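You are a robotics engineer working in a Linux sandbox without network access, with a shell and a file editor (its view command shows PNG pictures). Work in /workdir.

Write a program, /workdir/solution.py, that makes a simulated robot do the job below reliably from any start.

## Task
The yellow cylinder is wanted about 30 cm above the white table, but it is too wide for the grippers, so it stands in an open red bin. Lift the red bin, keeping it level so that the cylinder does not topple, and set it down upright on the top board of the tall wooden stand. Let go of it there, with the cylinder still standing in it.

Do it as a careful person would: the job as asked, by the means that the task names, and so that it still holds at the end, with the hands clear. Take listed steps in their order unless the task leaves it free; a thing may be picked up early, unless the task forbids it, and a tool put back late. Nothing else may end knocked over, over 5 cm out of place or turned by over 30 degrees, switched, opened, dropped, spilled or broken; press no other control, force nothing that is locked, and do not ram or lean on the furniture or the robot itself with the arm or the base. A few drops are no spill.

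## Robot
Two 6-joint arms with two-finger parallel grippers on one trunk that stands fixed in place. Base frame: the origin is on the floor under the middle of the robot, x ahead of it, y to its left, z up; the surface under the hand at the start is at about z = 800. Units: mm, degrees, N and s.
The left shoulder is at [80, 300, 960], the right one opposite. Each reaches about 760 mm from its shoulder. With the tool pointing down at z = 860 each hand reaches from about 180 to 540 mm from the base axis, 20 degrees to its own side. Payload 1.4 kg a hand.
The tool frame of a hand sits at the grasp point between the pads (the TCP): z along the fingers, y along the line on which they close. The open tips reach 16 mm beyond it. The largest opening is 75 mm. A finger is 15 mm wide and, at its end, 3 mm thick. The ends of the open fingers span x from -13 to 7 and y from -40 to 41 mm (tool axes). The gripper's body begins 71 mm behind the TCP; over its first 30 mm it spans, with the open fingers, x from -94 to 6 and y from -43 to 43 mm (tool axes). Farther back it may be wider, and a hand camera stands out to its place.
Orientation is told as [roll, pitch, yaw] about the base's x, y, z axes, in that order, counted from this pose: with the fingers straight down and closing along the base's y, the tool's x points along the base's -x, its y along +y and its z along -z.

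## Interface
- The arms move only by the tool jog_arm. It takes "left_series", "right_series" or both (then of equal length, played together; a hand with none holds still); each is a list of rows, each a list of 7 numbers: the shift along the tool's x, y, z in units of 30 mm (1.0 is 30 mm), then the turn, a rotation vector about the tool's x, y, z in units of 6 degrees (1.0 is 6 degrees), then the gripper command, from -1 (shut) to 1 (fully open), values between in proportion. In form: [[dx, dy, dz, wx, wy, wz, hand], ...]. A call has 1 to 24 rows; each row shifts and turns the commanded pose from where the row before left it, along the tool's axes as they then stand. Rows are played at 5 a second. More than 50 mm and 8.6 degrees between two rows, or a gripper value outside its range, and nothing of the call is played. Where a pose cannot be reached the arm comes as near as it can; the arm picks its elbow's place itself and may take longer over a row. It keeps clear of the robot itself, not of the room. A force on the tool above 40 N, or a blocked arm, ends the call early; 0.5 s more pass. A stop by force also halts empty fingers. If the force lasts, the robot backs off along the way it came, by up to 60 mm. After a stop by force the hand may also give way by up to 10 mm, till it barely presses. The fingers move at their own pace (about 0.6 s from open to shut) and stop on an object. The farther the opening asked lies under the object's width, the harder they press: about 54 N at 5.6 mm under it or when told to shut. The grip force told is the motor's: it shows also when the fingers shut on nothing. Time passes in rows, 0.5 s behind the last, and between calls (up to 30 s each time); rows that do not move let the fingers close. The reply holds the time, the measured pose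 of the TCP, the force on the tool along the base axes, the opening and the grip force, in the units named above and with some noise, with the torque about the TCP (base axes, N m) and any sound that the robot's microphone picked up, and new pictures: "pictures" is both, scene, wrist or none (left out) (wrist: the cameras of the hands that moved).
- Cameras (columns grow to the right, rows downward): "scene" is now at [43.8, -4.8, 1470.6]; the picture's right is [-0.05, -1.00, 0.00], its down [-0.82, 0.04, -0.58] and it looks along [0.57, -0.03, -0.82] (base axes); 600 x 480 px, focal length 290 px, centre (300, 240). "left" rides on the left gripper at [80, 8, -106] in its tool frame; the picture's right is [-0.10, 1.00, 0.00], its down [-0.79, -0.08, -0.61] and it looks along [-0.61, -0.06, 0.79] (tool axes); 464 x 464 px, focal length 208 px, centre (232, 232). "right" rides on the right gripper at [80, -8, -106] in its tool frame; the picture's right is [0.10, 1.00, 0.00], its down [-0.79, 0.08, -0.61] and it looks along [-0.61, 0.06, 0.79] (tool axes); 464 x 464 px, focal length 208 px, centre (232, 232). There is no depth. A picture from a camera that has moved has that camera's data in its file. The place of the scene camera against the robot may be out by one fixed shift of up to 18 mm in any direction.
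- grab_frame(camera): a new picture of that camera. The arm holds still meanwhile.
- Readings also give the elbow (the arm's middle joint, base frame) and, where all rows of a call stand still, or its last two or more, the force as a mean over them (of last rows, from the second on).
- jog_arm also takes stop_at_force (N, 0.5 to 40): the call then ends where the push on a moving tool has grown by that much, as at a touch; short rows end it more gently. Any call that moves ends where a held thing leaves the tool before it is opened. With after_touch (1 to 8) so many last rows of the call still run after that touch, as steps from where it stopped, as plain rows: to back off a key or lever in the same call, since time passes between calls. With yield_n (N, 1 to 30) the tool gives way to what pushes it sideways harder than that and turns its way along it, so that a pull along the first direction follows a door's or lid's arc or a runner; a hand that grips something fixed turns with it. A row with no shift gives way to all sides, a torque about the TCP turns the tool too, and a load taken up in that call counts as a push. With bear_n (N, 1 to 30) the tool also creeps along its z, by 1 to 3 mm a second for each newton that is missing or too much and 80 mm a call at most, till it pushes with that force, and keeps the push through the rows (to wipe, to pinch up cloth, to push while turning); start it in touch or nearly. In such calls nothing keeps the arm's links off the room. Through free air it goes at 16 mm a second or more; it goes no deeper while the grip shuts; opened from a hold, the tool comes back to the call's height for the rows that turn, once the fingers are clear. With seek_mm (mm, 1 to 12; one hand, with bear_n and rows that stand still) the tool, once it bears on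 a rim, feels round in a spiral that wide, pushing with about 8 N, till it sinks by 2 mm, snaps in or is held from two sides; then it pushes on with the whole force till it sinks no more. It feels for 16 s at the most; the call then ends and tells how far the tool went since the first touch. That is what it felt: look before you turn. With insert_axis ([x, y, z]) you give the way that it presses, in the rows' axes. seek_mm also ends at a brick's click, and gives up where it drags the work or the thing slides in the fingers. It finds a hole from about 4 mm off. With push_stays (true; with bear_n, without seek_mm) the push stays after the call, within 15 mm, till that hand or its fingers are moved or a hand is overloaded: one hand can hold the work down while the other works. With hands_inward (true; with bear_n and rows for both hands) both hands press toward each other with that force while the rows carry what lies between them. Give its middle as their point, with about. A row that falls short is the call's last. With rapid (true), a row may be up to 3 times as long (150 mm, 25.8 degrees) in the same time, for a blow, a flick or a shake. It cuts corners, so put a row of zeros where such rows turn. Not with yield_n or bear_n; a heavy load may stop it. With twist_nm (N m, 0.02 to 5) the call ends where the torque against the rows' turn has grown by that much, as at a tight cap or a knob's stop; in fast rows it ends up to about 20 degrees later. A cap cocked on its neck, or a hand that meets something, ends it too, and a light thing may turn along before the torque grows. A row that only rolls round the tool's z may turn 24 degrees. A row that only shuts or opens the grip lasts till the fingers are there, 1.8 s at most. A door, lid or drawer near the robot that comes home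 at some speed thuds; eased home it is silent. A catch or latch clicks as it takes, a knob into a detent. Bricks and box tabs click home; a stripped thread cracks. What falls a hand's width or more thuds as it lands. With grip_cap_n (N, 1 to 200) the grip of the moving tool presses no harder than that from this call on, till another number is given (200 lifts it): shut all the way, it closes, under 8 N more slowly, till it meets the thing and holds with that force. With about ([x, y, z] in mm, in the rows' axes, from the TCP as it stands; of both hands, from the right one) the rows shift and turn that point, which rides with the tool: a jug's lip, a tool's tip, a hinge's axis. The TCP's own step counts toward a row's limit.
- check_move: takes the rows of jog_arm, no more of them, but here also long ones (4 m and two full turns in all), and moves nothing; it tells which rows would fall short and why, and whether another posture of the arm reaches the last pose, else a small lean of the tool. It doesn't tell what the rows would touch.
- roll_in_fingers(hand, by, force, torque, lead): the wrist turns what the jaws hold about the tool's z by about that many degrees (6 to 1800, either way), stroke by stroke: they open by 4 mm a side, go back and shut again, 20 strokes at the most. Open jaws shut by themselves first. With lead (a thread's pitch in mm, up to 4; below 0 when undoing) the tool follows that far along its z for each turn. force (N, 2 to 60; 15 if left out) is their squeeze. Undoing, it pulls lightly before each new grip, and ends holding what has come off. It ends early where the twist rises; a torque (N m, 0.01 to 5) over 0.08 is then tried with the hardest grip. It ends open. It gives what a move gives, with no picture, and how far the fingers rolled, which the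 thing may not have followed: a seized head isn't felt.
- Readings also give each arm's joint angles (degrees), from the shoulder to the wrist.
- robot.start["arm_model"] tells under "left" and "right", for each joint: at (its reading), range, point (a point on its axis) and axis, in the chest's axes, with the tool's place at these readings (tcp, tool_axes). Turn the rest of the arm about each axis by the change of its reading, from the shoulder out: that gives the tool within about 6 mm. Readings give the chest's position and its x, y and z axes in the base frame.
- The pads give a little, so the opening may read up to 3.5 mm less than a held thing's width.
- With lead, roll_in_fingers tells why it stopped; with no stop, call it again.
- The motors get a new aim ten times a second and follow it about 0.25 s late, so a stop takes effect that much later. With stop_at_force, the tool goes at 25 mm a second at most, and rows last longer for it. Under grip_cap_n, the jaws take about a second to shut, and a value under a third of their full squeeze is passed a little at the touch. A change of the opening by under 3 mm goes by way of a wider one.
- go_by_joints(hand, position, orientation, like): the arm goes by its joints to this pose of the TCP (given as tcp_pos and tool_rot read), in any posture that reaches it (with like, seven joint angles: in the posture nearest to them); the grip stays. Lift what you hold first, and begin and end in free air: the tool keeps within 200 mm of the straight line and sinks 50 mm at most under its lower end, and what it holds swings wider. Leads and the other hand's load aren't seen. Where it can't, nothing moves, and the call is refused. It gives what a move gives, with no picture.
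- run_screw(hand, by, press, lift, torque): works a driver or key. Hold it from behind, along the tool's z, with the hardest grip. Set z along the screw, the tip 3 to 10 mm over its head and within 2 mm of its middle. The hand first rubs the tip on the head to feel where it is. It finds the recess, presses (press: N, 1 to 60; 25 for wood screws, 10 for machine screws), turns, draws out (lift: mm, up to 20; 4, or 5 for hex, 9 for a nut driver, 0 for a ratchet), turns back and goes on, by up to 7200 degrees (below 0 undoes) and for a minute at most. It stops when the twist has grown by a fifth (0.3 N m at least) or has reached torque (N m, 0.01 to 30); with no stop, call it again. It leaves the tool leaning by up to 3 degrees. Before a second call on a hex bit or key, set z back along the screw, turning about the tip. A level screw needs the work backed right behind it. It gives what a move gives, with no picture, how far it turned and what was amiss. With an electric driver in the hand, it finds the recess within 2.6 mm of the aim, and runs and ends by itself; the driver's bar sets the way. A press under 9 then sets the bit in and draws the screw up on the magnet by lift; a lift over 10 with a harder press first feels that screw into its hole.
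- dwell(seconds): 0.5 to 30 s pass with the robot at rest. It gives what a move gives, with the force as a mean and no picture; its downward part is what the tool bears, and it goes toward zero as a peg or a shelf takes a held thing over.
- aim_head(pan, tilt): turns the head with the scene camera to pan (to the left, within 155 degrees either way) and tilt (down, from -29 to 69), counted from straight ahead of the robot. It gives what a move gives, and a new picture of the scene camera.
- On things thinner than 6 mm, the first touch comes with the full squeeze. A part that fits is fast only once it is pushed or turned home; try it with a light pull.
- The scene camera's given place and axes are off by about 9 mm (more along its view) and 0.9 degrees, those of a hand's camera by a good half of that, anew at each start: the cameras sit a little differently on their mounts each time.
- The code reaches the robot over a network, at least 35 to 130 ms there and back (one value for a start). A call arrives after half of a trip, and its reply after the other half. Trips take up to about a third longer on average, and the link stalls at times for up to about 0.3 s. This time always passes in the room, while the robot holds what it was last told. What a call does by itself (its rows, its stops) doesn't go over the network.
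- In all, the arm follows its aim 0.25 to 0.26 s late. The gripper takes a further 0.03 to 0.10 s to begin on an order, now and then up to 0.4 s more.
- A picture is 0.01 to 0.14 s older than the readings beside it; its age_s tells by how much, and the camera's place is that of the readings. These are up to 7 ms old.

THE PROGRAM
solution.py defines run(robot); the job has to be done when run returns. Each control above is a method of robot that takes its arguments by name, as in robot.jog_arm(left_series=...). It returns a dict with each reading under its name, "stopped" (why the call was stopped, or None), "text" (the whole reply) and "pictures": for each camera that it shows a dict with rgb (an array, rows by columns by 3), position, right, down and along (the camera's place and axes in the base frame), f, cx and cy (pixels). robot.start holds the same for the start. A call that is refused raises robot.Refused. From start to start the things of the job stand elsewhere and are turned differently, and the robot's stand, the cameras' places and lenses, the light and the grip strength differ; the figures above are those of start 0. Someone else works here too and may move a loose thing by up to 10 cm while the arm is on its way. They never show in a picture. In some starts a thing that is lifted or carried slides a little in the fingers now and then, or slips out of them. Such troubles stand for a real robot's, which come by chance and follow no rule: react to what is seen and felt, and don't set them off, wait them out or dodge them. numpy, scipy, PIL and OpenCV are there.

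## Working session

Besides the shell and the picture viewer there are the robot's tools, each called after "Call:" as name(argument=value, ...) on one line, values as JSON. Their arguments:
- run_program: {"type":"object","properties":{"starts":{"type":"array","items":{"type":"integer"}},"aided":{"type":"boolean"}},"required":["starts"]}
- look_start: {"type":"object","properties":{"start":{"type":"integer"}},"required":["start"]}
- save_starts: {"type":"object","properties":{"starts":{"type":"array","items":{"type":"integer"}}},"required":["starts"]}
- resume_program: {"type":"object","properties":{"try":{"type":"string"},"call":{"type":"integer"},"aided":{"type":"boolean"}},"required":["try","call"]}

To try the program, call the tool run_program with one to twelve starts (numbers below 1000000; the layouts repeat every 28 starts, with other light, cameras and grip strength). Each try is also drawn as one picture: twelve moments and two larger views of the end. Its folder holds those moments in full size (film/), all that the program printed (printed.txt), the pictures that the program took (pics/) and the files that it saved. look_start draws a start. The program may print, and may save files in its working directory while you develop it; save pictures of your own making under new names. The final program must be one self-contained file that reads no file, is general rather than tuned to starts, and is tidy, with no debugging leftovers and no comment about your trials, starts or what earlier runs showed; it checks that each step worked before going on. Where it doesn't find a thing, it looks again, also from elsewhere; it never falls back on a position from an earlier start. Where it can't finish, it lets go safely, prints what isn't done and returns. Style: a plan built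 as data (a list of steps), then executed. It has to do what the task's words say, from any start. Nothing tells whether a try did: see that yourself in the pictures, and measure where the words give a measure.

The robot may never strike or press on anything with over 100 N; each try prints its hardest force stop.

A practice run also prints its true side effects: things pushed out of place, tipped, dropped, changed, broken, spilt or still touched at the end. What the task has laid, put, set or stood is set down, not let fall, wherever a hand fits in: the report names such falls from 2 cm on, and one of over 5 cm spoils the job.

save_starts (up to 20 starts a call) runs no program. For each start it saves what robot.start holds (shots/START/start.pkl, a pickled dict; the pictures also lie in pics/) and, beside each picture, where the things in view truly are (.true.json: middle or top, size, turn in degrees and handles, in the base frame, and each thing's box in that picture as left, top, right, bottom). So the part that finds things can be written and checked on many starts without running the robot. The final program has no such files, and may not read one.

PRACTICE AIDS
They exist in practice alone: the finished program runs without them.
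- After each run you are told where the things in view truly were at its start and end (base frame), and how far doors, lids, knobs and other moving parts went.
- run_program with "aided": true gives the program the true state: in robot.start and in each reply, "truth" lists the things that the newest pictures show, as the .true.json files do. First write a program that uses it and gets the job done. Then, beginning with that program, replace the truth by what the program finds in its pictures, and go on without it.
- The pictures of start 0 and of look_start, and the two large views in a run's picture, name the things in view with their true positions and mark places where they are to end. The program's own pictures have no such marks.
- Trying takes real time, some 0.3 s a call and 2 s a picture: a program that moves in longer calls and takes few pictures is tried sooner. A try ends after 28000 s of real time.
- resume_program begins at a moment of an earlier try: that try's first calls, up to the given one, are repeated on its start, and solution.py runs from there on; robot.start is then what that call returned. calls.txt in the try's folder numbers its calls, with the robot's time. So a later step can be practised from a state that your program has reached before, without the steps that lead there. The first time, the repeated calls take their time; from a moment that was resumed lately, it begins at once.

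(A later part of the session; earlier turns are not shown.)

View /workdir/pics/m12.png

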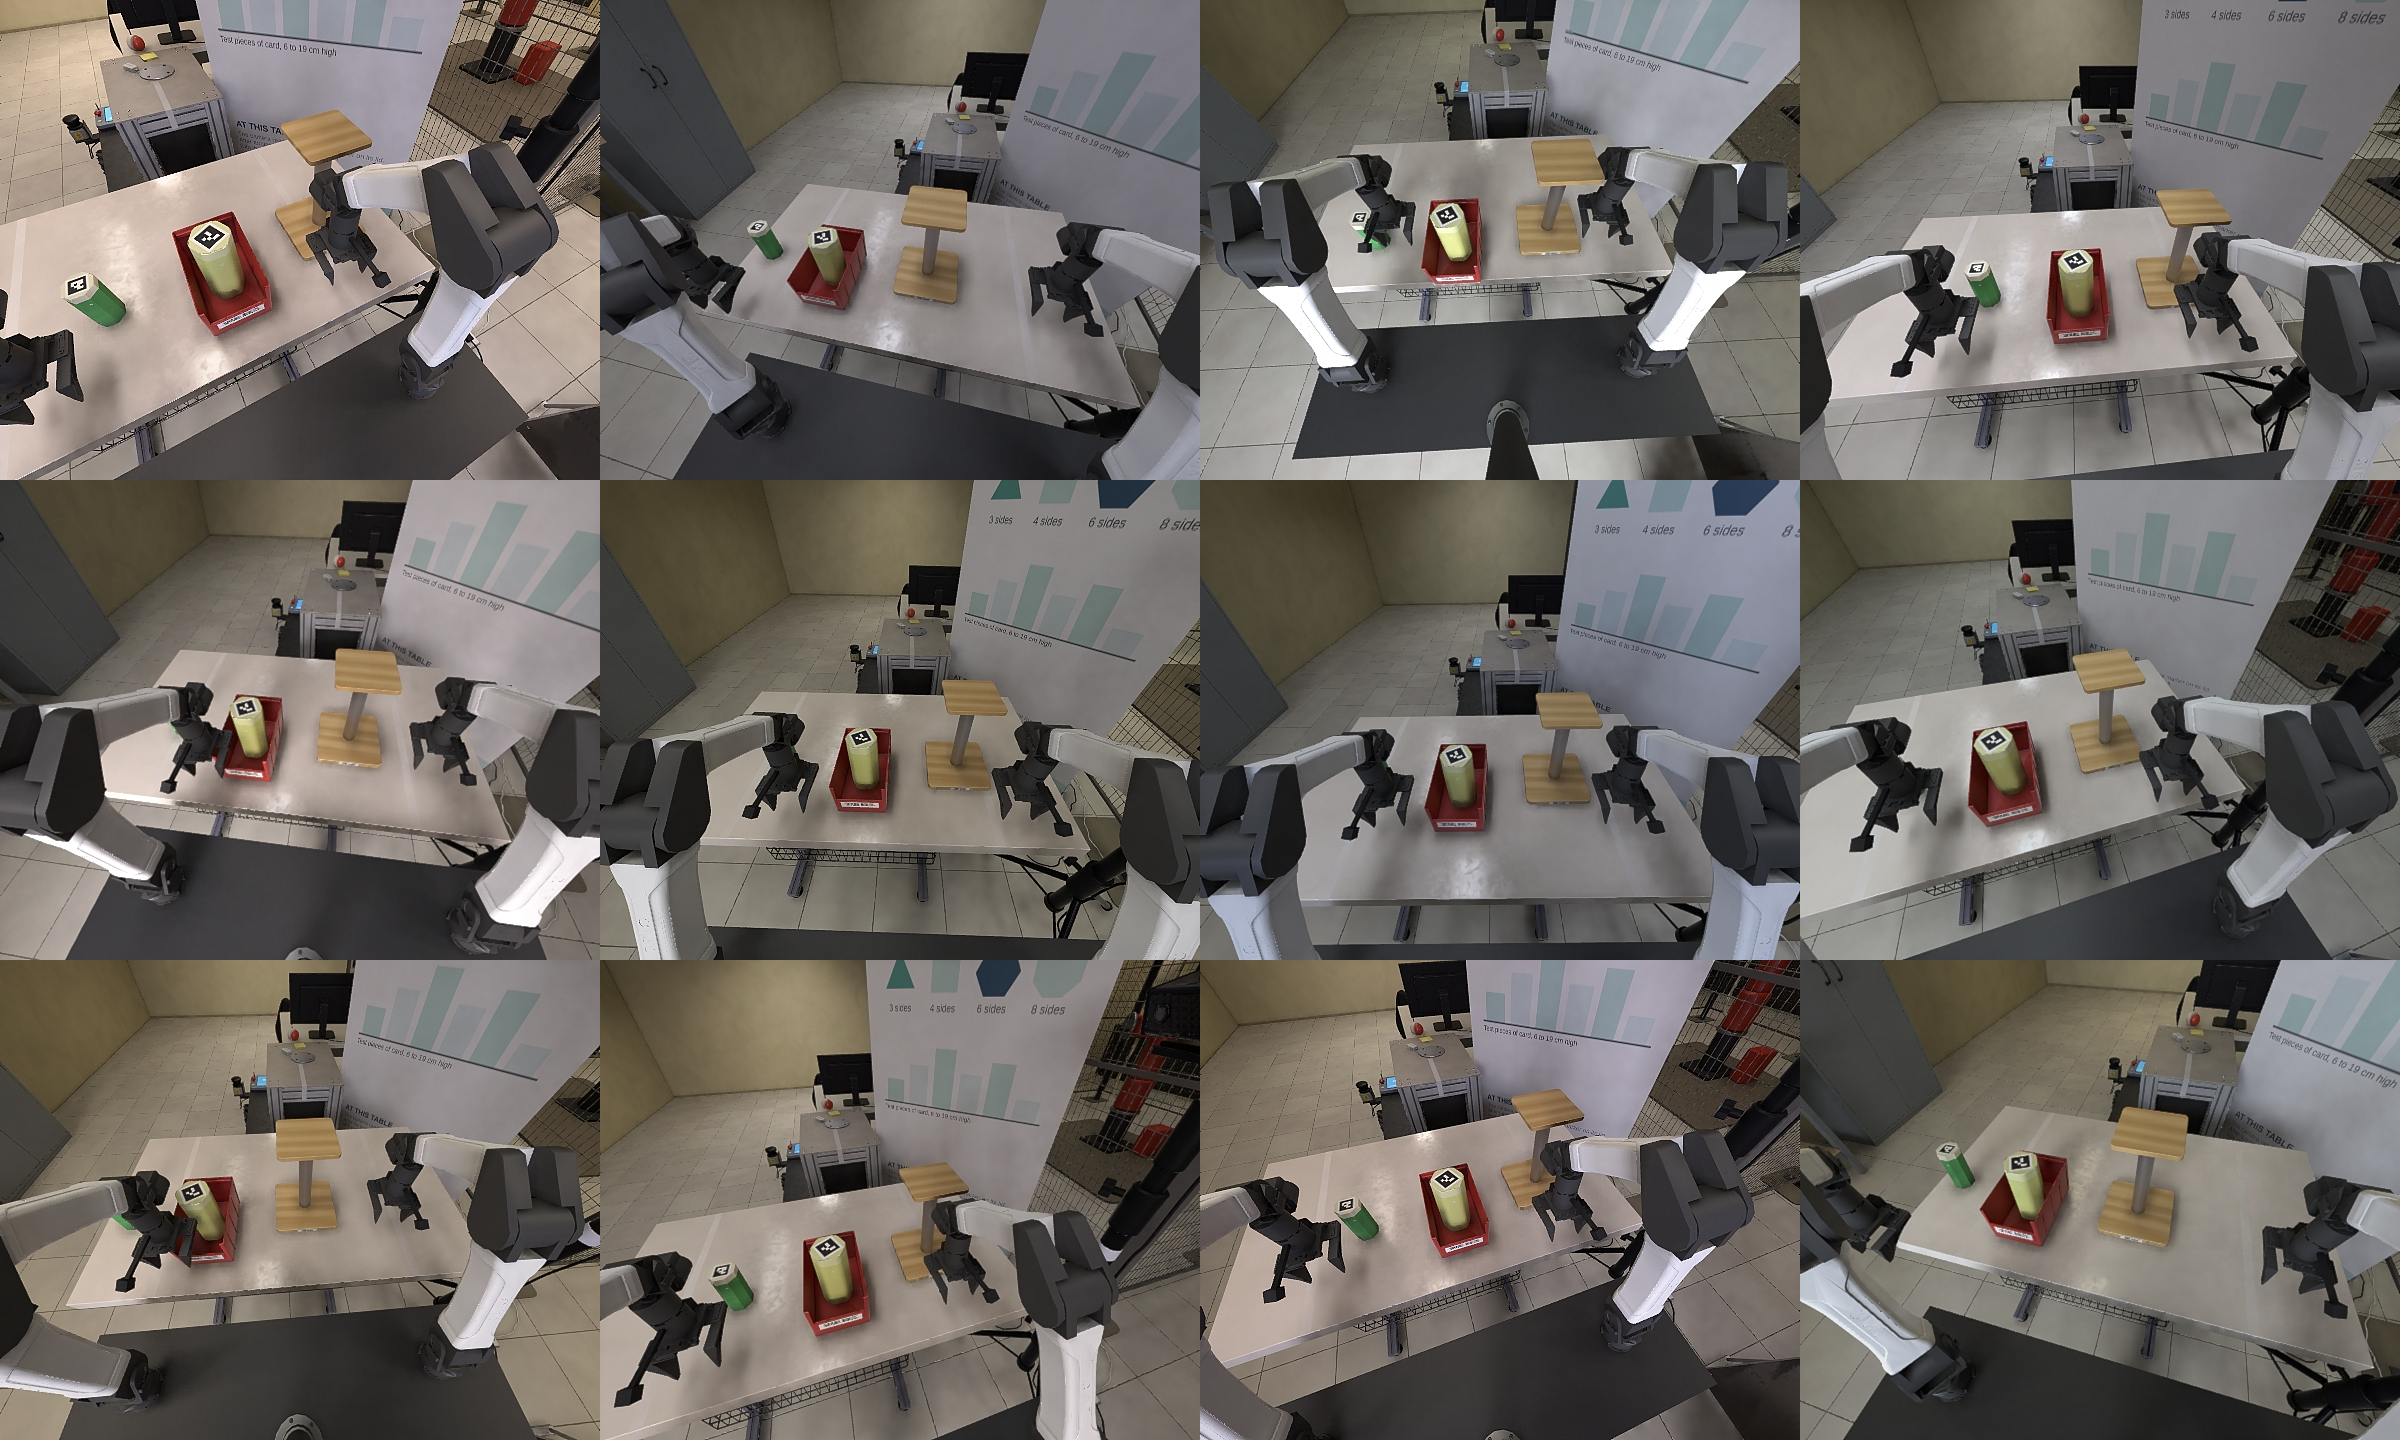

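```bash
cd /workdir; python -c "
from PIL import Image
import json
W=Image.new('RGB',(1800,1200))
for j,i in enumerate([0,5,3,12,8,2]):
    t={x['name']:x for x in json.load(open(f'shots/{i}/pics/000_scene.true.json'))['things']}
    b=t['parts bin']['box']; cx=(b[0]+b[2])//2; cy=(b[1]+b[3])//2
    W.paste(Image.open(f'shots/{i}/pics/000_scene.png').crop((cx-75,cy-75,cx+75,cy+75)).resize((600,600),Image.BICUBIC),(j%3*600,j//3*600))
W.save('pics/z.png')
W=Image.new('RGB',(464*4,464*2))
for j,i in enumerate([2,8,16,26,7,11,20,35]):
    W.paste(Image.open(f'shots/{i}/pics/000_left.png').rotate(180),(j%4*464,j//4*464))
W.save('pics/z2.png')
"
```

```text
(no output)
```

View /workdir/pics/z.png

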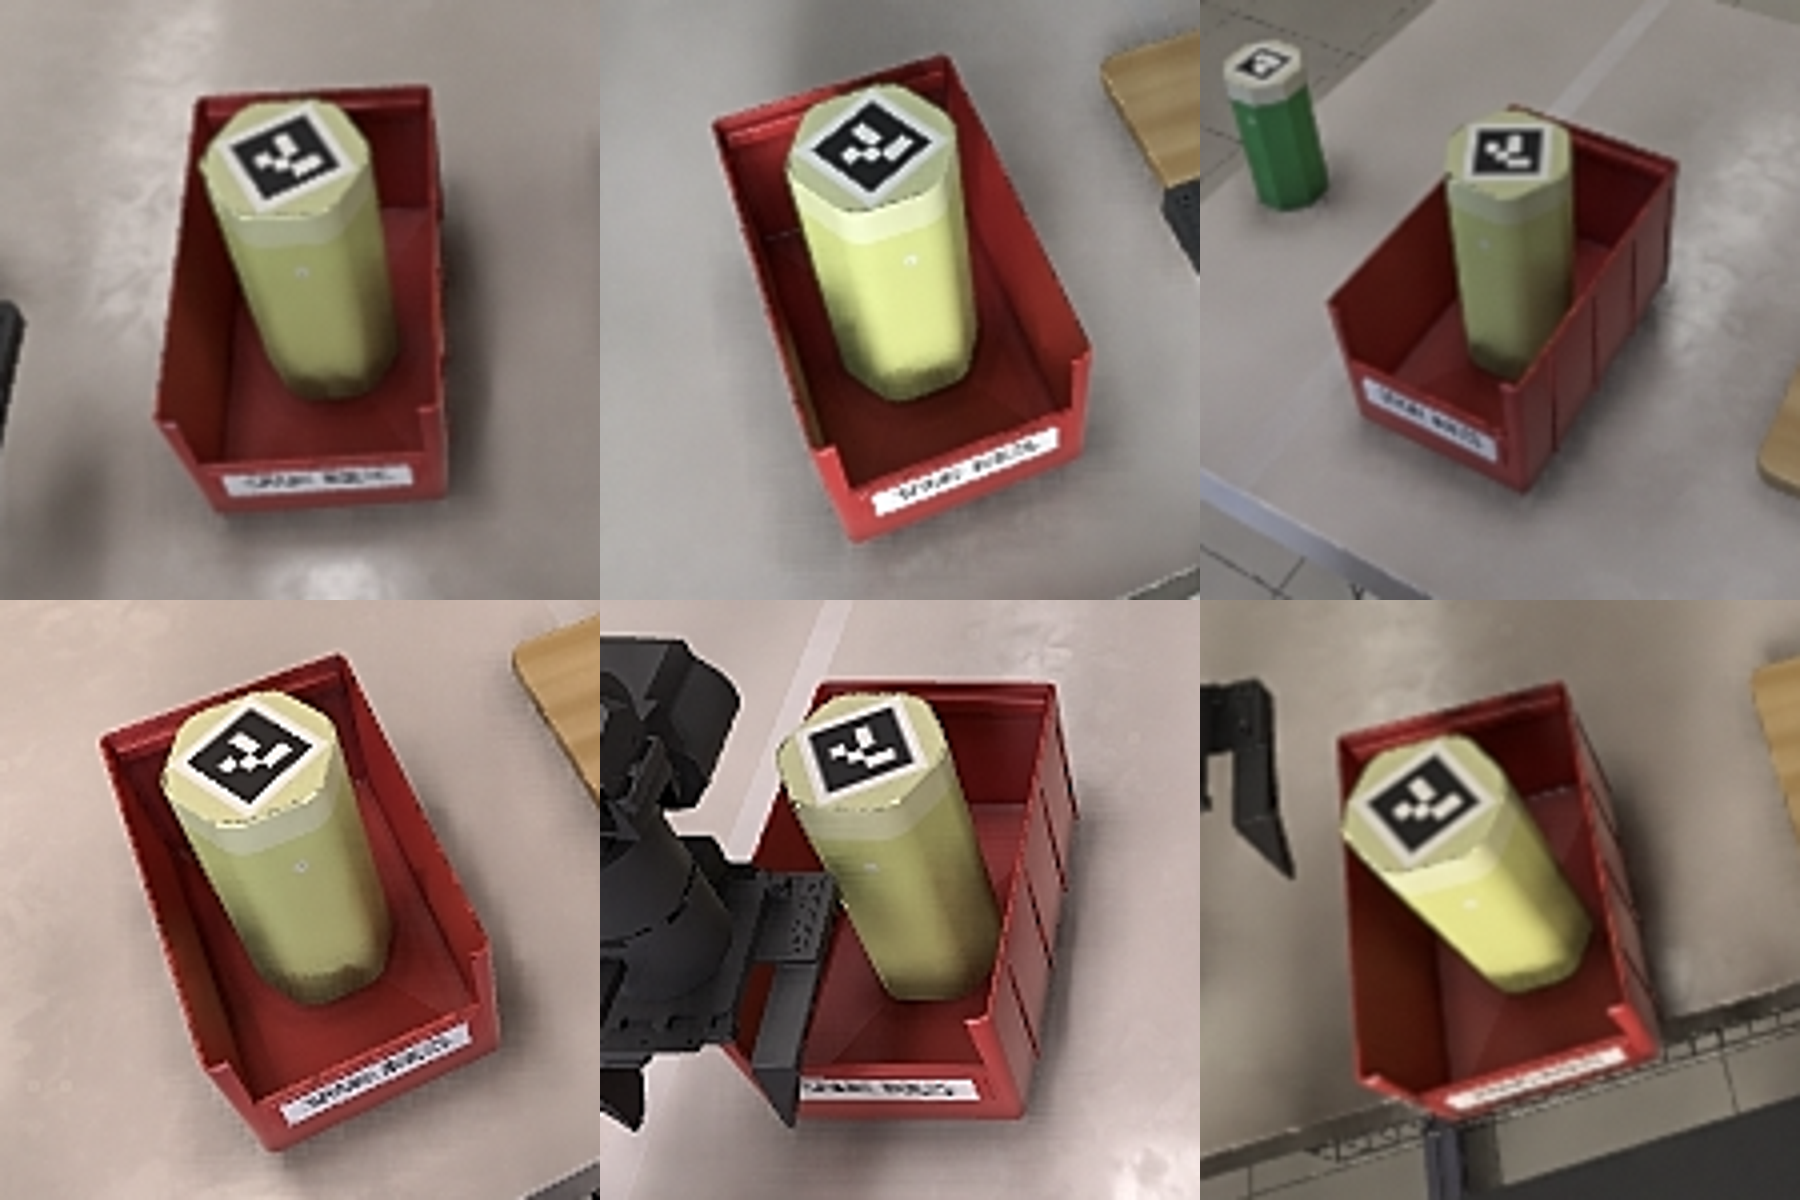

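View /workdir/pics/z2.png

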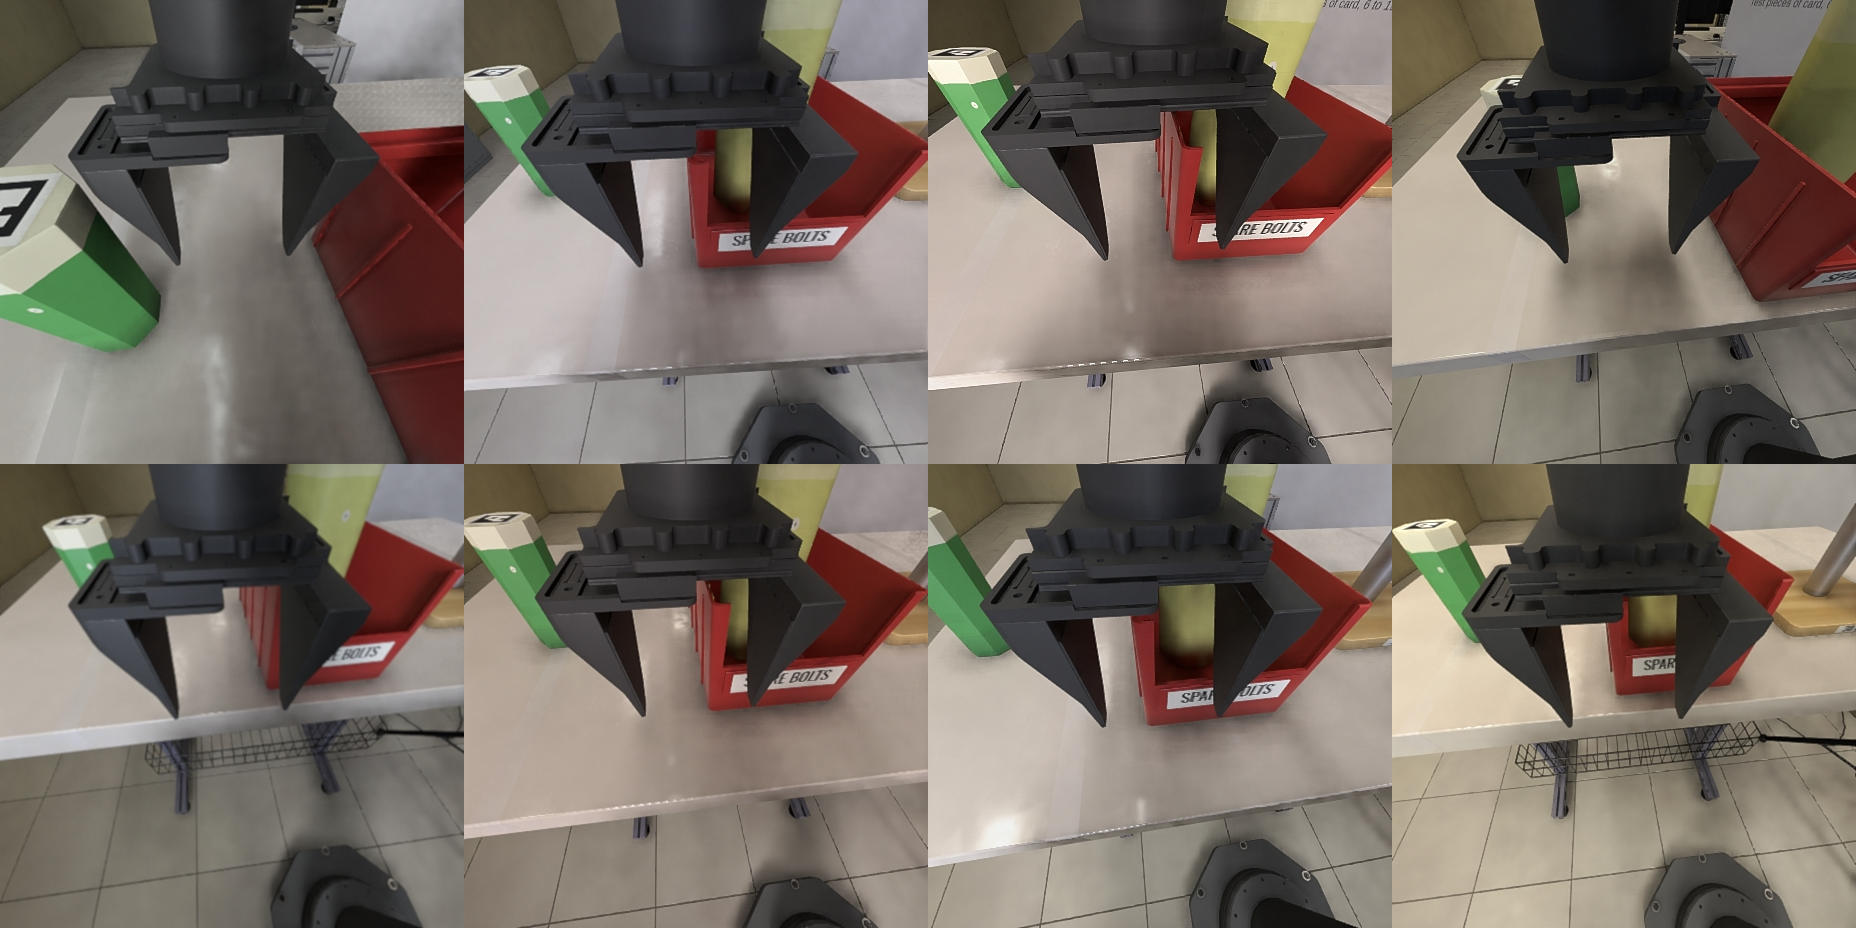

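```bash
mkdir -p /workdir/dev; cd /workdir; cat > dev/kin.py <<'E'
import numpy as np
from scipy.spatial.transform import Rotation as Rot
DOWN=np.diag([-1.,1,-1])
def rot(axis,deg): return Rot.from_rotvec(np.radians(deg)*np.asarray(axis,float)).as_matrix()
def rpy(r): return Rot.from_euler('xyz',r,degrees=True).as_matrix()@DOWN
def fk(m,q):
    R=np.eye(3);t=np.zeros(3)
    for a,p,q0,qq in zip(m['axis'],m['point'],m['at'],q):
        a=np.array(a)
        if not a.any(): continue
        r=rot(a/np.linalg.norm(a),qq-q0); p=np.array(p)
        t=t+R@(p-r@p); R=R@r
    return R@np.array(m['tcp'])+t+[0,0,960], R@np.array(m['tool_axes']).T
def ik(side,p,R):
    s=1 if side=='left' else -1
    W=p+R@[-44.3,0,-166]
    v=W-[60,300*s,960]
    az=np.arctan2(v[1],v[0]); u=np.array([np.cos(az),np.sin(az),0]); n=np.array([-u[1],u[0],0])
    z=R[:,2]
    side_a=np.arcsin(np.clip(z@n,-1,1))
    phi=np.arctan2(z@u,z[2])%(2*np.pi)
    d=u*np.sin(phi)+np.array([0,0,np.cos(phi)])
    J=W-74*d
    r=(J-[60,300*s,960])@u-20; h=J[2]-960
    D=np.hypot(r,h)
    c=(D*D-264**2-252.2**2)/(2*264*252.2)
    e=np.arccos(np.clip(c,-1,1))
    q2=np.arctan2(r,h)-np.arctan2(252.2*np.sin(e),264+252.2*np.cos(e))
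    q3=e+np.radians(13.76)
    q4=phi-q2-q3
    x0=np.cross(n,d)
    q6=np.arctan2(np.cross(x0,R[:,0])@z,x0@R[:,0])
    return np.degrees([az,q2,q3,q4,side_a,q6]),D,W,J
E
cat > dev/feas.py <<'E'
import sys,json,pickle; sys.path.insert(0,'dev')
from kin import *
s=pickle.load(open('shots/3/start.pkl','rb'))
for side in('left','right'):
    m=s['arm_model'][side]
    q=[20,30,0,80,10,120,35]
    p,R=fk(m,q); print(side,ik(side,p,R)[0].round(1))
    print(np.abs(fk(m,s[side+'_joint angles'])[1]-rpy(s[side+'_tool_rot'])).max(), s[side+'_tool_rot'])
def ok(side,p,R):
    q,D,W,J=ik(side,p,R)
    return D<505 and -80<q[1]<110 and q[2]<168 and abs(q[3])<82 and abs(q[4])<80 and abs(q[5])<110 and np.hypot(*(W[:2]-[60,300 if side=='left' else -300]))>120
for i in range(28):
    d={x['name']:x for x in json.load(open(f'shots/{i}/pics/000_scene.true.json'))['things']}
    b=np.array(d['parts bin']['centre']);b[2]=800;t=np.array(d['top of the tall wooden stand']['top'])
    out=[]
    for side in('left','right'):
        for w in(1,-1):
            good=[]
            for th in range(30,91,5):
                g=np.array([-50,72*w,100]);R=rpy([0,-th,0])
                if ok(side,b+g,R) and ok(side,b+g+[-30,0,50],R) and any(ok(side,t+rot([0,0,1],y)@g+[0,0,30],rot([0,0,1],y)@R) for y in range(-25,26,5)): good.append(th)
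            out.append(f"{side[0]}{w:+d}:{(good[0],good[-1]) if good else '--------'}")
    print(i,b[:2],*out)
E
python dev/feas.py
```

```text
left [-20.   30.1  79.9  10.   30.  -35. ]
0.0008533460051168415 [0.3, 0.2, 0.2]
right [ 20.   30.1  79.8  10.1 -30.   35. ]
0.00016227973226898978 [0.2, -0.5, 0.2]
0 [450.  91.] l+1:-------- l-1:-------- r+1:(55, 90) r-1:(55, 90)
1 [477. 130.] l+1:-------- l-1:-------- r+1:(65, 90) r-1:(60, 90)
2 [339. 130.] l+1:-------- l-1:(85, 85) r+1:(60, 80) r-1:(50, 80)
3 [500. 368.] l+1:(65, 85) l-1:(70, 80) r+1:-------- r-1:--------
4 [549.  80.] l+1:-------- l-1:-------- r+1:(65, 90) r-1:(65, 90)
5 [450. -98.] l+1:-------- l-1:-------- r+1:(55, 85) r-1:(55, 80)
6 [500.  57.] l+1:-------- l-1:-------- r+1:(60, 90) r-1:(60, 90)
7 [489. 180.] l+1:(80, 80) l-1:-------- r+1:(85, 90) r-1:(60, 90)
8 [450. 228.] l+1:(70, 70) l-1:(80, 80) r+1:-------- r-1:(60, 90)
9 [500. 235.] l+1:(75, 80) l-1:(85, 85) r+1:-------- r-1:(65, 90)
10 [570.  80.] l+1:-------- l-1:-------- r+1:(70, 90) r-1:(70, 90)
11 [550. 216.] l+1:(85, 85) l-1:-------- r+1:-------- r-1:(70, 90)
12 [450. -49.] l+1:-------- l-1:-------- r+1:(55, 90) r-1:(55, 85)
13 [450. 332.] l+1:(60, 80) l-1:(65, 70) r+1:-------- r-1:(85, 90)
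14 [407. 130.] l+1:-------- l-1:-------- r+1:(60, 90) r-1:(50, 90)
15 [550.   5.] l+1:-------- l-1:-------- r+1:(65, 90) r-1:(65, 90)
16 [450. 212.] l+1:(70, 70) l-1:(80, 80) r+1:-------- r-1:(60, 90)
17 [550. 119.] l+1:-------- l-1:-------- r+1:(70, 90) r-1:(65, 90)
18 [525. 130.] l+1:-------- l-1:-------- r+1:(70, 90) r-1:(65, 90)
19 [500.  96.] l+1:-------- l-1:-------- r+1:(60, 90) r-1:(60, 90)
20 [450. 236.] l+1:(70, 70) l-1:(75, 80) r+1:-------- r-1:(60, 90)
21 [550.   4.] l+1:-------- l-1:-------- r+1:(65, 90) r-1:(65, 90)
22 [500. -38.] l+1:-------- l-1:-------- r+1:(60, 90) r-1:(60, 85)
23 [500. 345.] l+1:(65, 85) l-1:(70, 80) r+1:-------- r-1:--------
24 [550.  30.] l+1:-------- l-1:-------- r+1:(65, 90) r-1:(65, 90)
25 [550.   2.] l+1:-------- l-1:-------- r+1:(65, 90) r-1:(65, 90)
26 [379. 180.] l+1:-------- l-1:(80, 85) r+1:(80, 80) r-1:(50, 90)
27 [379. 180.] l+1:-------- l-1:(80, 85) r+1:(80, 80) r-1:(50, 90)
```

```bash
cd /workdir; cat > dev/base.py <<'E'
import numpy as np, pickle
from scipy.spatial.transform import Rotation as Rot
np.set_printoptions(precision=1,suppress=True,linewidth=200)
DOWN=np.diag([-1.,1,-1])
def rpy(r): return Rot.from_euler('xyz',r,degrees=True).as_matrix()@DOWN
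def torpy(R): return Rot.from_matrix(R@DOWN).as_euler('xyz',degrees=True)
class Arm:
    def __init__(s,robot,side):
        s.robot=robot;s.side=side;s.r=robot.start
        s.p=np.array(s.r[side+'_tcp_pos']);s.R=rpy(s.r[side+'_tool_rot']);s.g=1
    def go(s,p=None,R=None,g=None,v=25,w=6,still=0,**k):
        p=s.p if p is None else np.array(p,float);R=s.R if R is None else R
        if g is not None:s.g=g
        rv=Rot.from_matrix(s.R.T@R).as_rotvec()
        n=int(max(1,np.ceil(np.linalg.norm(p-s.p)/v),np.ceil(np.degrees(np.linalg.norm(rv))/w)))
        rows=[]
        for i in range(n):
            Ri=s.R@Rot.from_rotvec(rv*i/n).as_matrix()
            rows.append([*(Ri.T@(p-s.p)/n/30),*(np.degrees(rv)/n/6),s.g])
        rows+=[[0,0,0,0,0,0,s.g]]*still
        rows=[[float(x) for x in r] for r in rows]
        for i in range(0,len(rows),24):
            s.r=s.robot.jog_arm(**{s.side+'_series':rows[i:i+24]},**k)
        s.p,s.R=p,R
        r=s.r;d=s.side
        print('t',r['time_s'],d,'cmd',p,'err',np.array(r[d+'_tcp_pos'])-p,Rot.from_matrix(rpy(r[d+'_tool_rot'])@R.T).as_rotvec(degrees=True),'F',r[d+'_contact_force'],r[d+'_torque'],'gap',r[d+'_finger_gap'],r[d+'_grip_force'],r['stopped'])
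        return r
E
cat dev/base.py > solution.py; cat >> solution.py <<'E'
def run(robot):
    R=Arm(robot,'right');L=Arm(robot,'left')
    r=R.go([300,-300,960]); print(r['text']); print(list(r))
    R.go(still=2)
    R.go([370,-200,960],rpy([0,-50,10]))
    R.go([310,-20,960],rpy([0,-70,0]),pictures='both')
    L.go([300,300,960])
    L.go([270,200,980],rpy([0,-45,-70]),pictures='both')
    R.go([310,18,900],rpy([0,-70,0]),pictures='both')
    L.go([290,150,960],rpy([0,-30,-80]),pictures='both')
    R.go(g=-1,still=3,pictures='wrist')
    robot.grab_frame(camera='left')
    L.go([400,240,920],rpy([0,-20,-90]),pictures='wrist')
    L.go([330,200,1020],rpy([0,-10,-40]),pictures='wrist')
    r=robot.aim_head(pan=10,tilt=55); print(r['text'])
    r=robot.check_move(right_series=[[0,0,5,0,0,0,1],[0,0,15,0,0,0,1]]); print(r)
    print(robot.grab_frame(camera='scene').keys())
E
```

```text
(no output)
```

Call:
run_program(starts=[0], aided=true)

```text
start 0: the program ran to its end; ended at 22 s after 15 calls; force stops 0; side effects: none; picture: runs/003_start0/film.png
truly, at the start (base frame, mm): parts bin middle [450.0, 91.0, 862.0], turned -90.0 degrees; top of the tall wooden stand top [520.0, -209.0, 1100.0], turned -90.0 degrees; green octagonal prism middle [500.0, 361.0, 870.0], turned -90.0 degrees; tall wooden stand middle [520.0, -209.0, 950.0], turned -90.0 degrees; yellow cylinder middle [450.0, 91.0, 900.0], turned -90.0 degrees
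truly, at the end (base frame, mm): parts bin middle [450.0, 91.0, 862.0], turned -90.0 degrees; top of the tall wooden stand top [520.0, -209.0, 1100.0], turned -90.0 degrees; yellow cylinder middle [450.0, 91.0, 900.0], turned -90.0 degrees; green octagonal prism middle [500.0, 361.0, 870.0], turned -90.0 degrees; tall wooden stand middle [520.0, -209.0, 950.0], turned -90.0 degrees
 18. 900.] err [ -1.7 -10.9  14.1] [-0.4  0.5  0.5] F [-0.4, -3.8, 1.1] [-0.09, 0.04, 0.03] gap 74.9 0.0 None
t 14.3 left cmd [290. 150. 960.] err [-1.  -0.7 -0.8] [-0.2 -0.  -0. ] F [-1.2, 2.1, -0.9] [-0.05, 0.0, -0.07] gap 75.0 0.0 None
t 16.0 right cmd [310.  18. 900.] err [-0.4 -9.1 14.3] [0.2 0.1 0.3] F [0.1, -1.3, 1.1] [-0.03, 0.04, 0.06] gap 0.2 41.4 None
t 17.8 left cmd [400. 240. 920.] err [-1.9 -0.8  1.1] [-0.5  0.1  0.1] F [-5.0, -0.2, -1.8] [-0.02, -0.03, 0.06] gap 75.0 0.2 None
t 20.2 left cmd [ 330.  200. 1020.] err [-0.2  0.1 -4.2] [-0.   0.6 -0.3] F [0.0, 0.1, -2.3] [-0.06, -0.02, -0.01] gap 75.0 0.1 None
time_s: 21.4
left_tcp_pos: [329.8, 200.0, 1015.8]
left_tool_rot: [-0.4, -9.6, -40.3]
left_contact_force: [-0.1, 0.7, -0.6]
left_torque: [-0.06, -0.01, -0.08]
left_finger_gap: 75.0
left_grip_force: 0.0
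left_joint angles: [21.1, 4.8, 0.0, 90.5, 75.8, 86.4, -18.9]
left_elbow: [97.1, 283.2, 1223.5]
right_tcp_pos: [309.5, 9.1, 914.3]
right_tool_rot: [0.6, -69.9, -0.3]
right_contact_force: [-0.1, -1.7, 1.2]
right_torque: [-0.04, 0.08, 0.07]
right_finger_gap: 0.2
right_grip_force: 41.3
right_joint angles: [70.6, 11.9, 0.0, 128.6, -3.1, 152.1, 44.1]
right_elbow: [86.1, -229.7, 1217.2]
chest position: [0.0, -0.1, 960.0]
chest axes: [[1.0, 0.0, 0.0], [0.0, 1.0, 0.0], [0.0, 0.0, 1.0]]
head pan, tilt: [10.1, 55.1]
{'stopped': None, 'text': 'right hand would fall short: row 2 (row 2: the arm is stretched; short by 169.0 mm and 0.0 degrees; no clear posture reaches the last pose from here)', 'right hand would fall short': 'row 2 (row 2: the arm is stretched; short by 169.0 mm and 0.0 degrees; no clear posture reaches the last pose from here)', 'truth': [{'name': 'parts bin', 'centre': [450.0, 91.0, 862.0], 'size': [150.0, 235.0, 125.0], 'yaw': -90.0, 'tilt': 0, 'foot_top_z': [800.0, 925.0], 'handles': [[336.0, 91.0, 865.0]]}, {'name': 'top of the tall wooden stand', 'top': [520.0, -209.0, 1100.0], 'size': [130.0, 130.0], 'yaw': -90.0}, {'name': 'yellow cylinder', 'centre': [450.0, 91.0, 900.0], 'size': [87.0, 81.0, 192.0], 'yaw': -90.0, 'tilt': 0, 'foot_top_z': [804.0, 996.0]}, {'name': 'green octagonal prism', 'centre': [500.0, 361.0, 870.0], 'size': [61.0, 61.0, 140.0], 'yaw': -90.0, 'tilt': 0, 'foot_top_z': [800.0, 940.0]}, {'name': 'tall wooden stand', 'centre': [520.0, -209.0, 950.0], 'size': [200.0, 200.0, 300.0], 'yaw': -90.0, 'tilt': 0, 'foot_top_z': [800.0, 1100.0]}], 'pictures': {}}
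dict_keys(['stopped', 'text', 'taken', 'truth', 'pictures'])
```

```bash
cd /workdir; ls runs/003_start0 runs/003_start0/pics; grep -E "^t |^\[" runs/003_start0/printed.txt; cat runs/003_start0/calls.txt | cut -c1-200
cat > dev/mont.py <<'E'
import sys,glob
from PIL import Image,ImageDraw
out=sys.argv[1]; fs=sys.argv[3:]; n=int(sys.argv[2])
w=max(Image.open(f).size[0] for f in fs);h=max(Image.open(f).size[1] for f in fs)
W=Image.new('RGB',(w*n,h*((len(fs)+n-1)//n)))
for j,f in enumerate(fs):
    im=Image.open(f).convert('RGB')
    if im.size==(464,464): im=im.rotate(180)
    ImageDraw.Draw(im).text((3,3),'/'.join(f.split('/')[-3::2]),fill=(0,255,255))
    W.paste(im,(j%n*w,j//n*h))
W.save(out)
E
python dev/mont.py pics/a.png 3 runs/003_start0/pics/*_{left,right}.png
```

```text
runs/003_start0:
calls.txt
film
film.png
pics
printed.txt
solution.py

runs/003_start0/pics:
000_left.json
000_left.png
000_right.json
000_right.png
000_scene.json
000_scene.png
004_right.json
004_right.png
004_scene.json
004_scene.png
006_left.json
006_left.png
006_scene.json
006_scene.png
007_right.json
007_right.png
007_scene.json
007_scene.png
008_left.json
008_left.png
008_scene.json
008_scene.png
009_right.json
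009_right.png
010_left.json
010_left.png
011_left.json
011_left.png
012_left.json
012_left.png
014_scene.json
014_scene.png
016_scene.json
016_scene.png
t 1.4 right cmd [ 300. -300.  960.] err [-2.   0.2 -5.7] [-0.   0.8  0.2] F [-0.9, -0.1, -2.9] [0.02, -0.06, 0.01] gap 74.9 0.0 None
['stopped', 'text', 'time_s', 'left_tcp_pos', 'left_tool_rot', 'left_contact_force', 'left_torque', 'left_finger_gap', 'left_grip_force', 'left_joint angles', 'left_elbow', 'right_tcp_pos', 'right_tool_rot', 'right_contact_force', 'right_torque', 'right_finger_gap', 'right_grip_force', 'right_joint angles', 'right_elbow', "right joints allow a turn about the tool's z of", 'chest position', 'chest axes', 'head pan, tilt', 'truth', 'pictures']
t 2.5 right cmd [ 300. -300.  960.] err [-1.9  0.2 -5.4] [-0.   0.8  0.1] F [-0.1, -0.7, -2.4] [-0.02, -0.05, 0.02] gap 74.9 0.0 None
t 4.9 right cmd [ 370. -200.  960.] err [-1.   0.5  0.2] [0.  0.6 0.3] F [2.8, -1.1, 1.4] [-0.03, 0.06, 0.09] gap 74.9 0.1 None
t 7.0 right cmd [310. -20. 960.] err [-0.6 -1.8  2.7] [0.1 0.2 0.4] F [0.3, -5.7, 0.5] [-0.01, 0.07, 0.1] gap 74.9 0.0 None
t 8.4 left cmd [300. 300. 960.] err [-1.4 -0.7 -4.5] [ 0.   0.9 -0.1] F [0.5, 0.8, -3.6] [0.02, -0.08, -0.04] gap 75.0 0.1 None
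t 11.7 left cmd [270. 200. 980.] err [1.3 0.9 1. ] [0.3 0.1 0.6] F [2.2, 0.0, 1.8] [0.08, 0.02, 0.09] gap 75.0 0.1 None
t 12.9 right cmd [310.  18. 900.] err [ -1.7 -10.9  14.1] [-0.4  0.5  0.5] F [-0.4, -3.8, 1.1] [-0.09, 0.04, 0.03] gap 74.9 0.0 None
t 14.3 left cmd [290. 150. 960.] err [-1.  -0.7 -0.8] [-0.2 -0.  -0. ] F [-1.2, 2.1, -0.9] [-0.05, 0.0, -0.07] gap 75.0 0.0 None
t 16.0 right cmd [310.  18. 900.] err [-0.4 -9.1 14.3] [0.2 0.1 0.3] F [0.1, -1.3, 1.1] [-0.03, 0.04, 0.06] gap 0.2 41.4 None
t 17.8 left cmd [400. 240. 920.] err [-1.9 -0.8  1.1] [-0.5  0.1  0.1] F [-5.0, -0.2, -1.8] [-0.02, -0.03, 0.06] gap 75.0 0.2 None
t 20.2 left cmd [ 330.  200. 1020.] err [-0.2  0.1 -4.2] [-0.   0.6 -0.3] F [0.0, 0.1, -2.3] [-0.06, -0.02, -0.01] gap 75.0 0.1 None
1 1.4 s jog_arm
2 2.5 s jog_arm
3 4.9 s jog_arm
4 7.0 s jog_arm
5 8.4 s jog_arm
6 11.7 s jog_arm
7 12.9 s jog_arm
8 14.3 s jog_arm
9 16.0 s jog_arm
10 16.1 s grab_frame
11 17.8 s jog_arm
12 20.2 s jog_arm
13 21.4 s aim_head
14 21.4 s check_move
15 21.5 s grab_frame
```

View /workdir/pics/a.png

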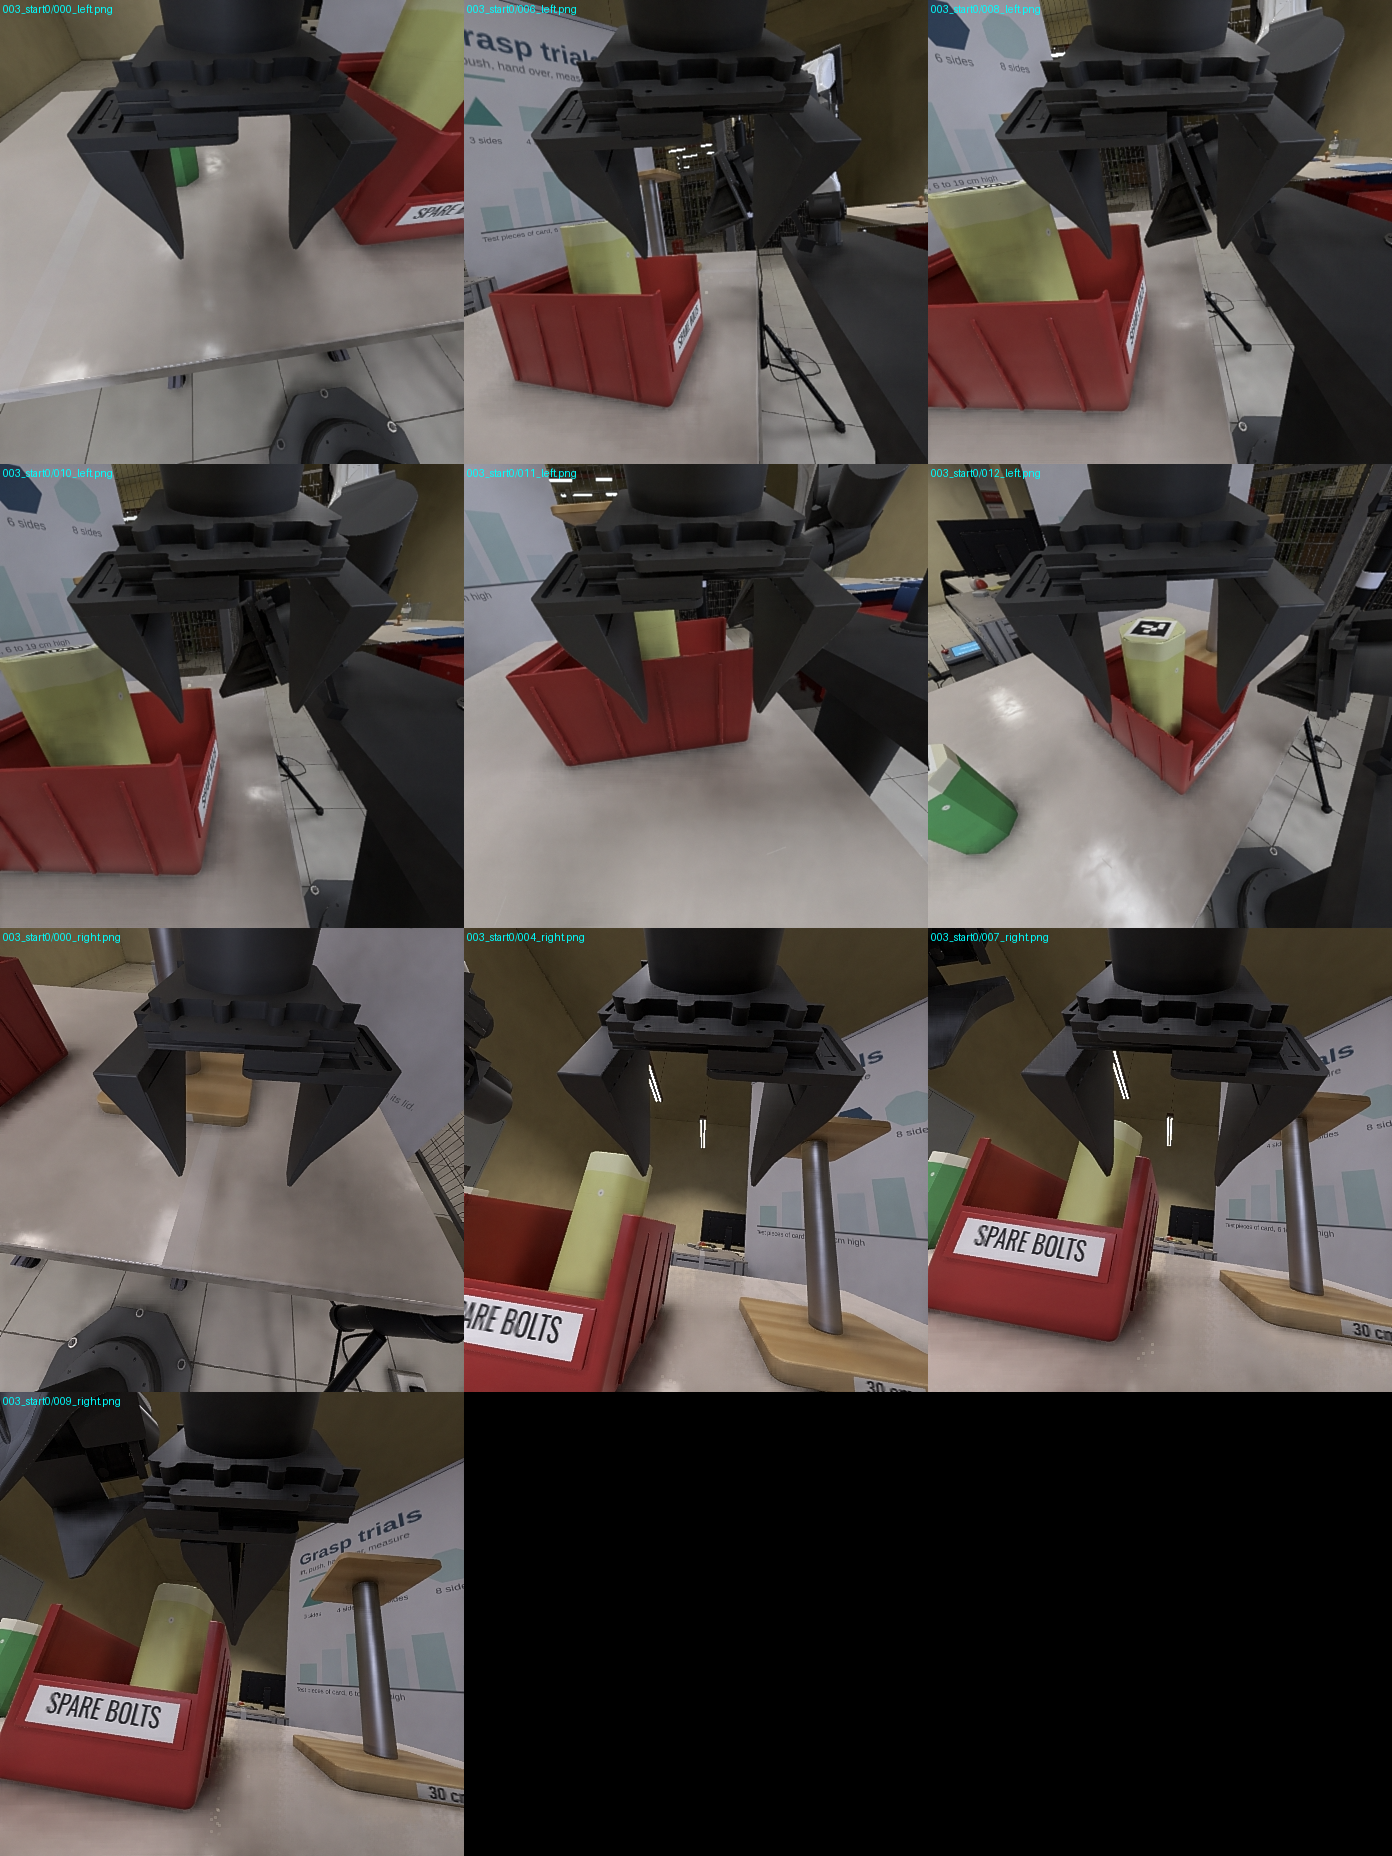

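View /workdir/runs/003_start0/film.png

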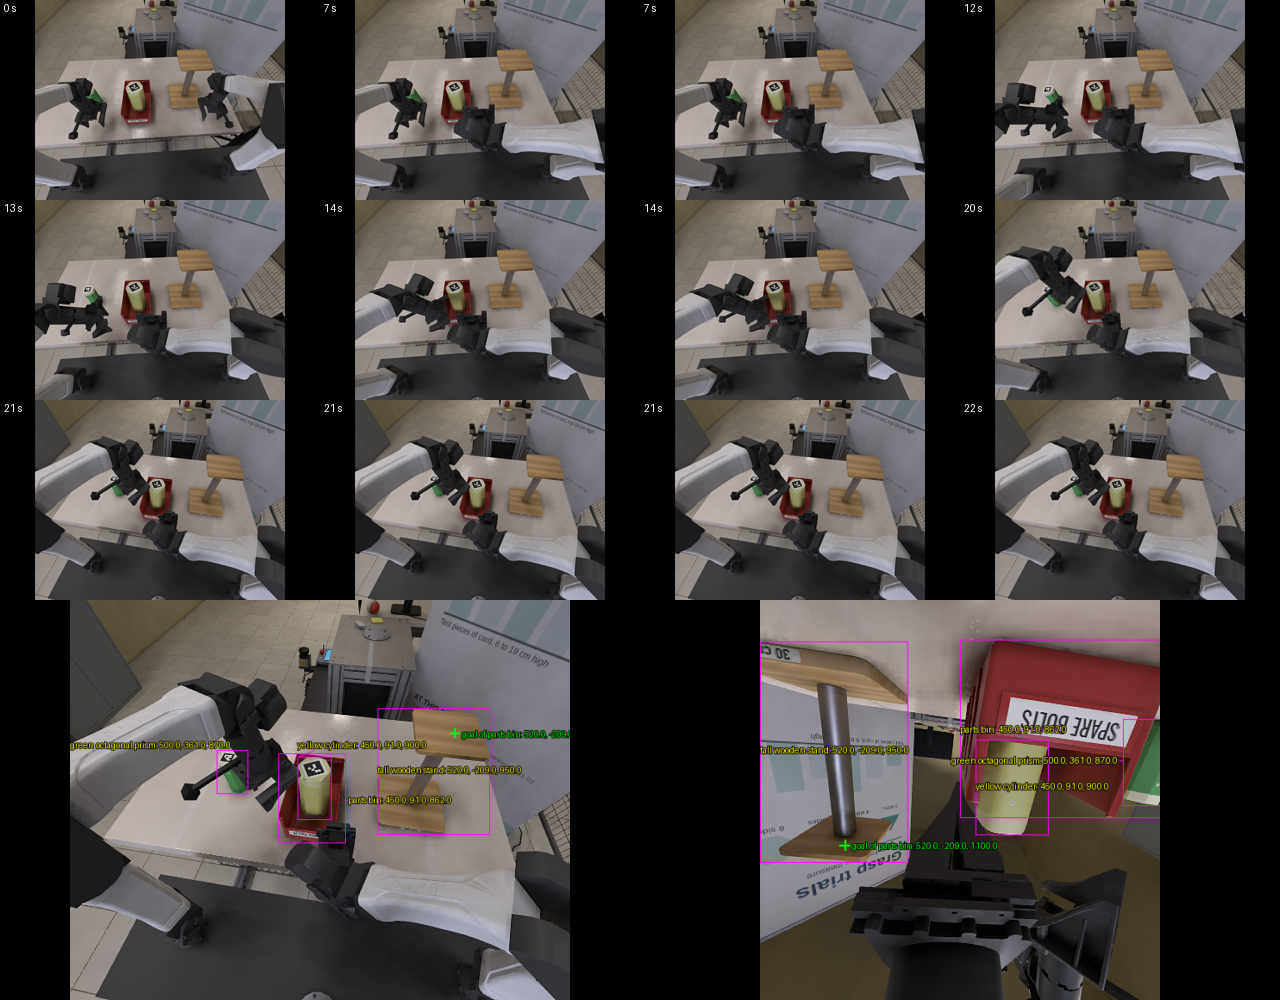

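```bash
cd /workdir; cat dev/base.py > solution.py; cat >> solution.py <<'E'
def rows(A,ps):
    p,R=A.p,A.R;out=[]
    for q,Q in ps:
        out.append([float(x) for x in [*(R.T@(np.array(q)-p)/30),*(Rot.from_matrix(R.T@Q).as_rotvec(degrees=True)/6),1]]);p,R=np.array(q),Q
    return out
def run(robot):
    R=Arm(robot,'right');L=Arm(robot,'left')
    for y in (0,):
      for th in (0,30,45,60,75,90):
        for x in (200,230,260,280,300,320,340,360):
            Q=rpy([0,-th,0])
            r=robot.check_move(right_series=rows(R,[([400,-200,1000],Q),([x,y,1060 if th>0 else 1000],Q)]+[([x,y,z],Q) for z in range(1020,800,-10)]))
            t=r['text']
            import re
            m=re.search(r'rows? (\d+)',t)
            print(th,x,y,1050-10*int(m.group(1)) if m else None,t[27:170])
E
python - <<'E'
from PIL import Image
W=Image.new('RGB',(1856,1856))
for j,(f,b) in enumerate([('006_left',(10,200,242,432)),('010_left',(110,90,342,322)),('009_right',(0,180,240,420)),('012_left',(232,100,464,332))]):
    W.paste(Image.open(f'/workdir/runs/003_start0/pics/{f}.png').rotate(180).crop(b).resize((928,928),Image.BICUBIC).point(lambda v:255*(v/255)**.65),(j%2*928,j//2*928))
W.save('/workdir/pics/a.png')
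E
```

```text
(no output)
```

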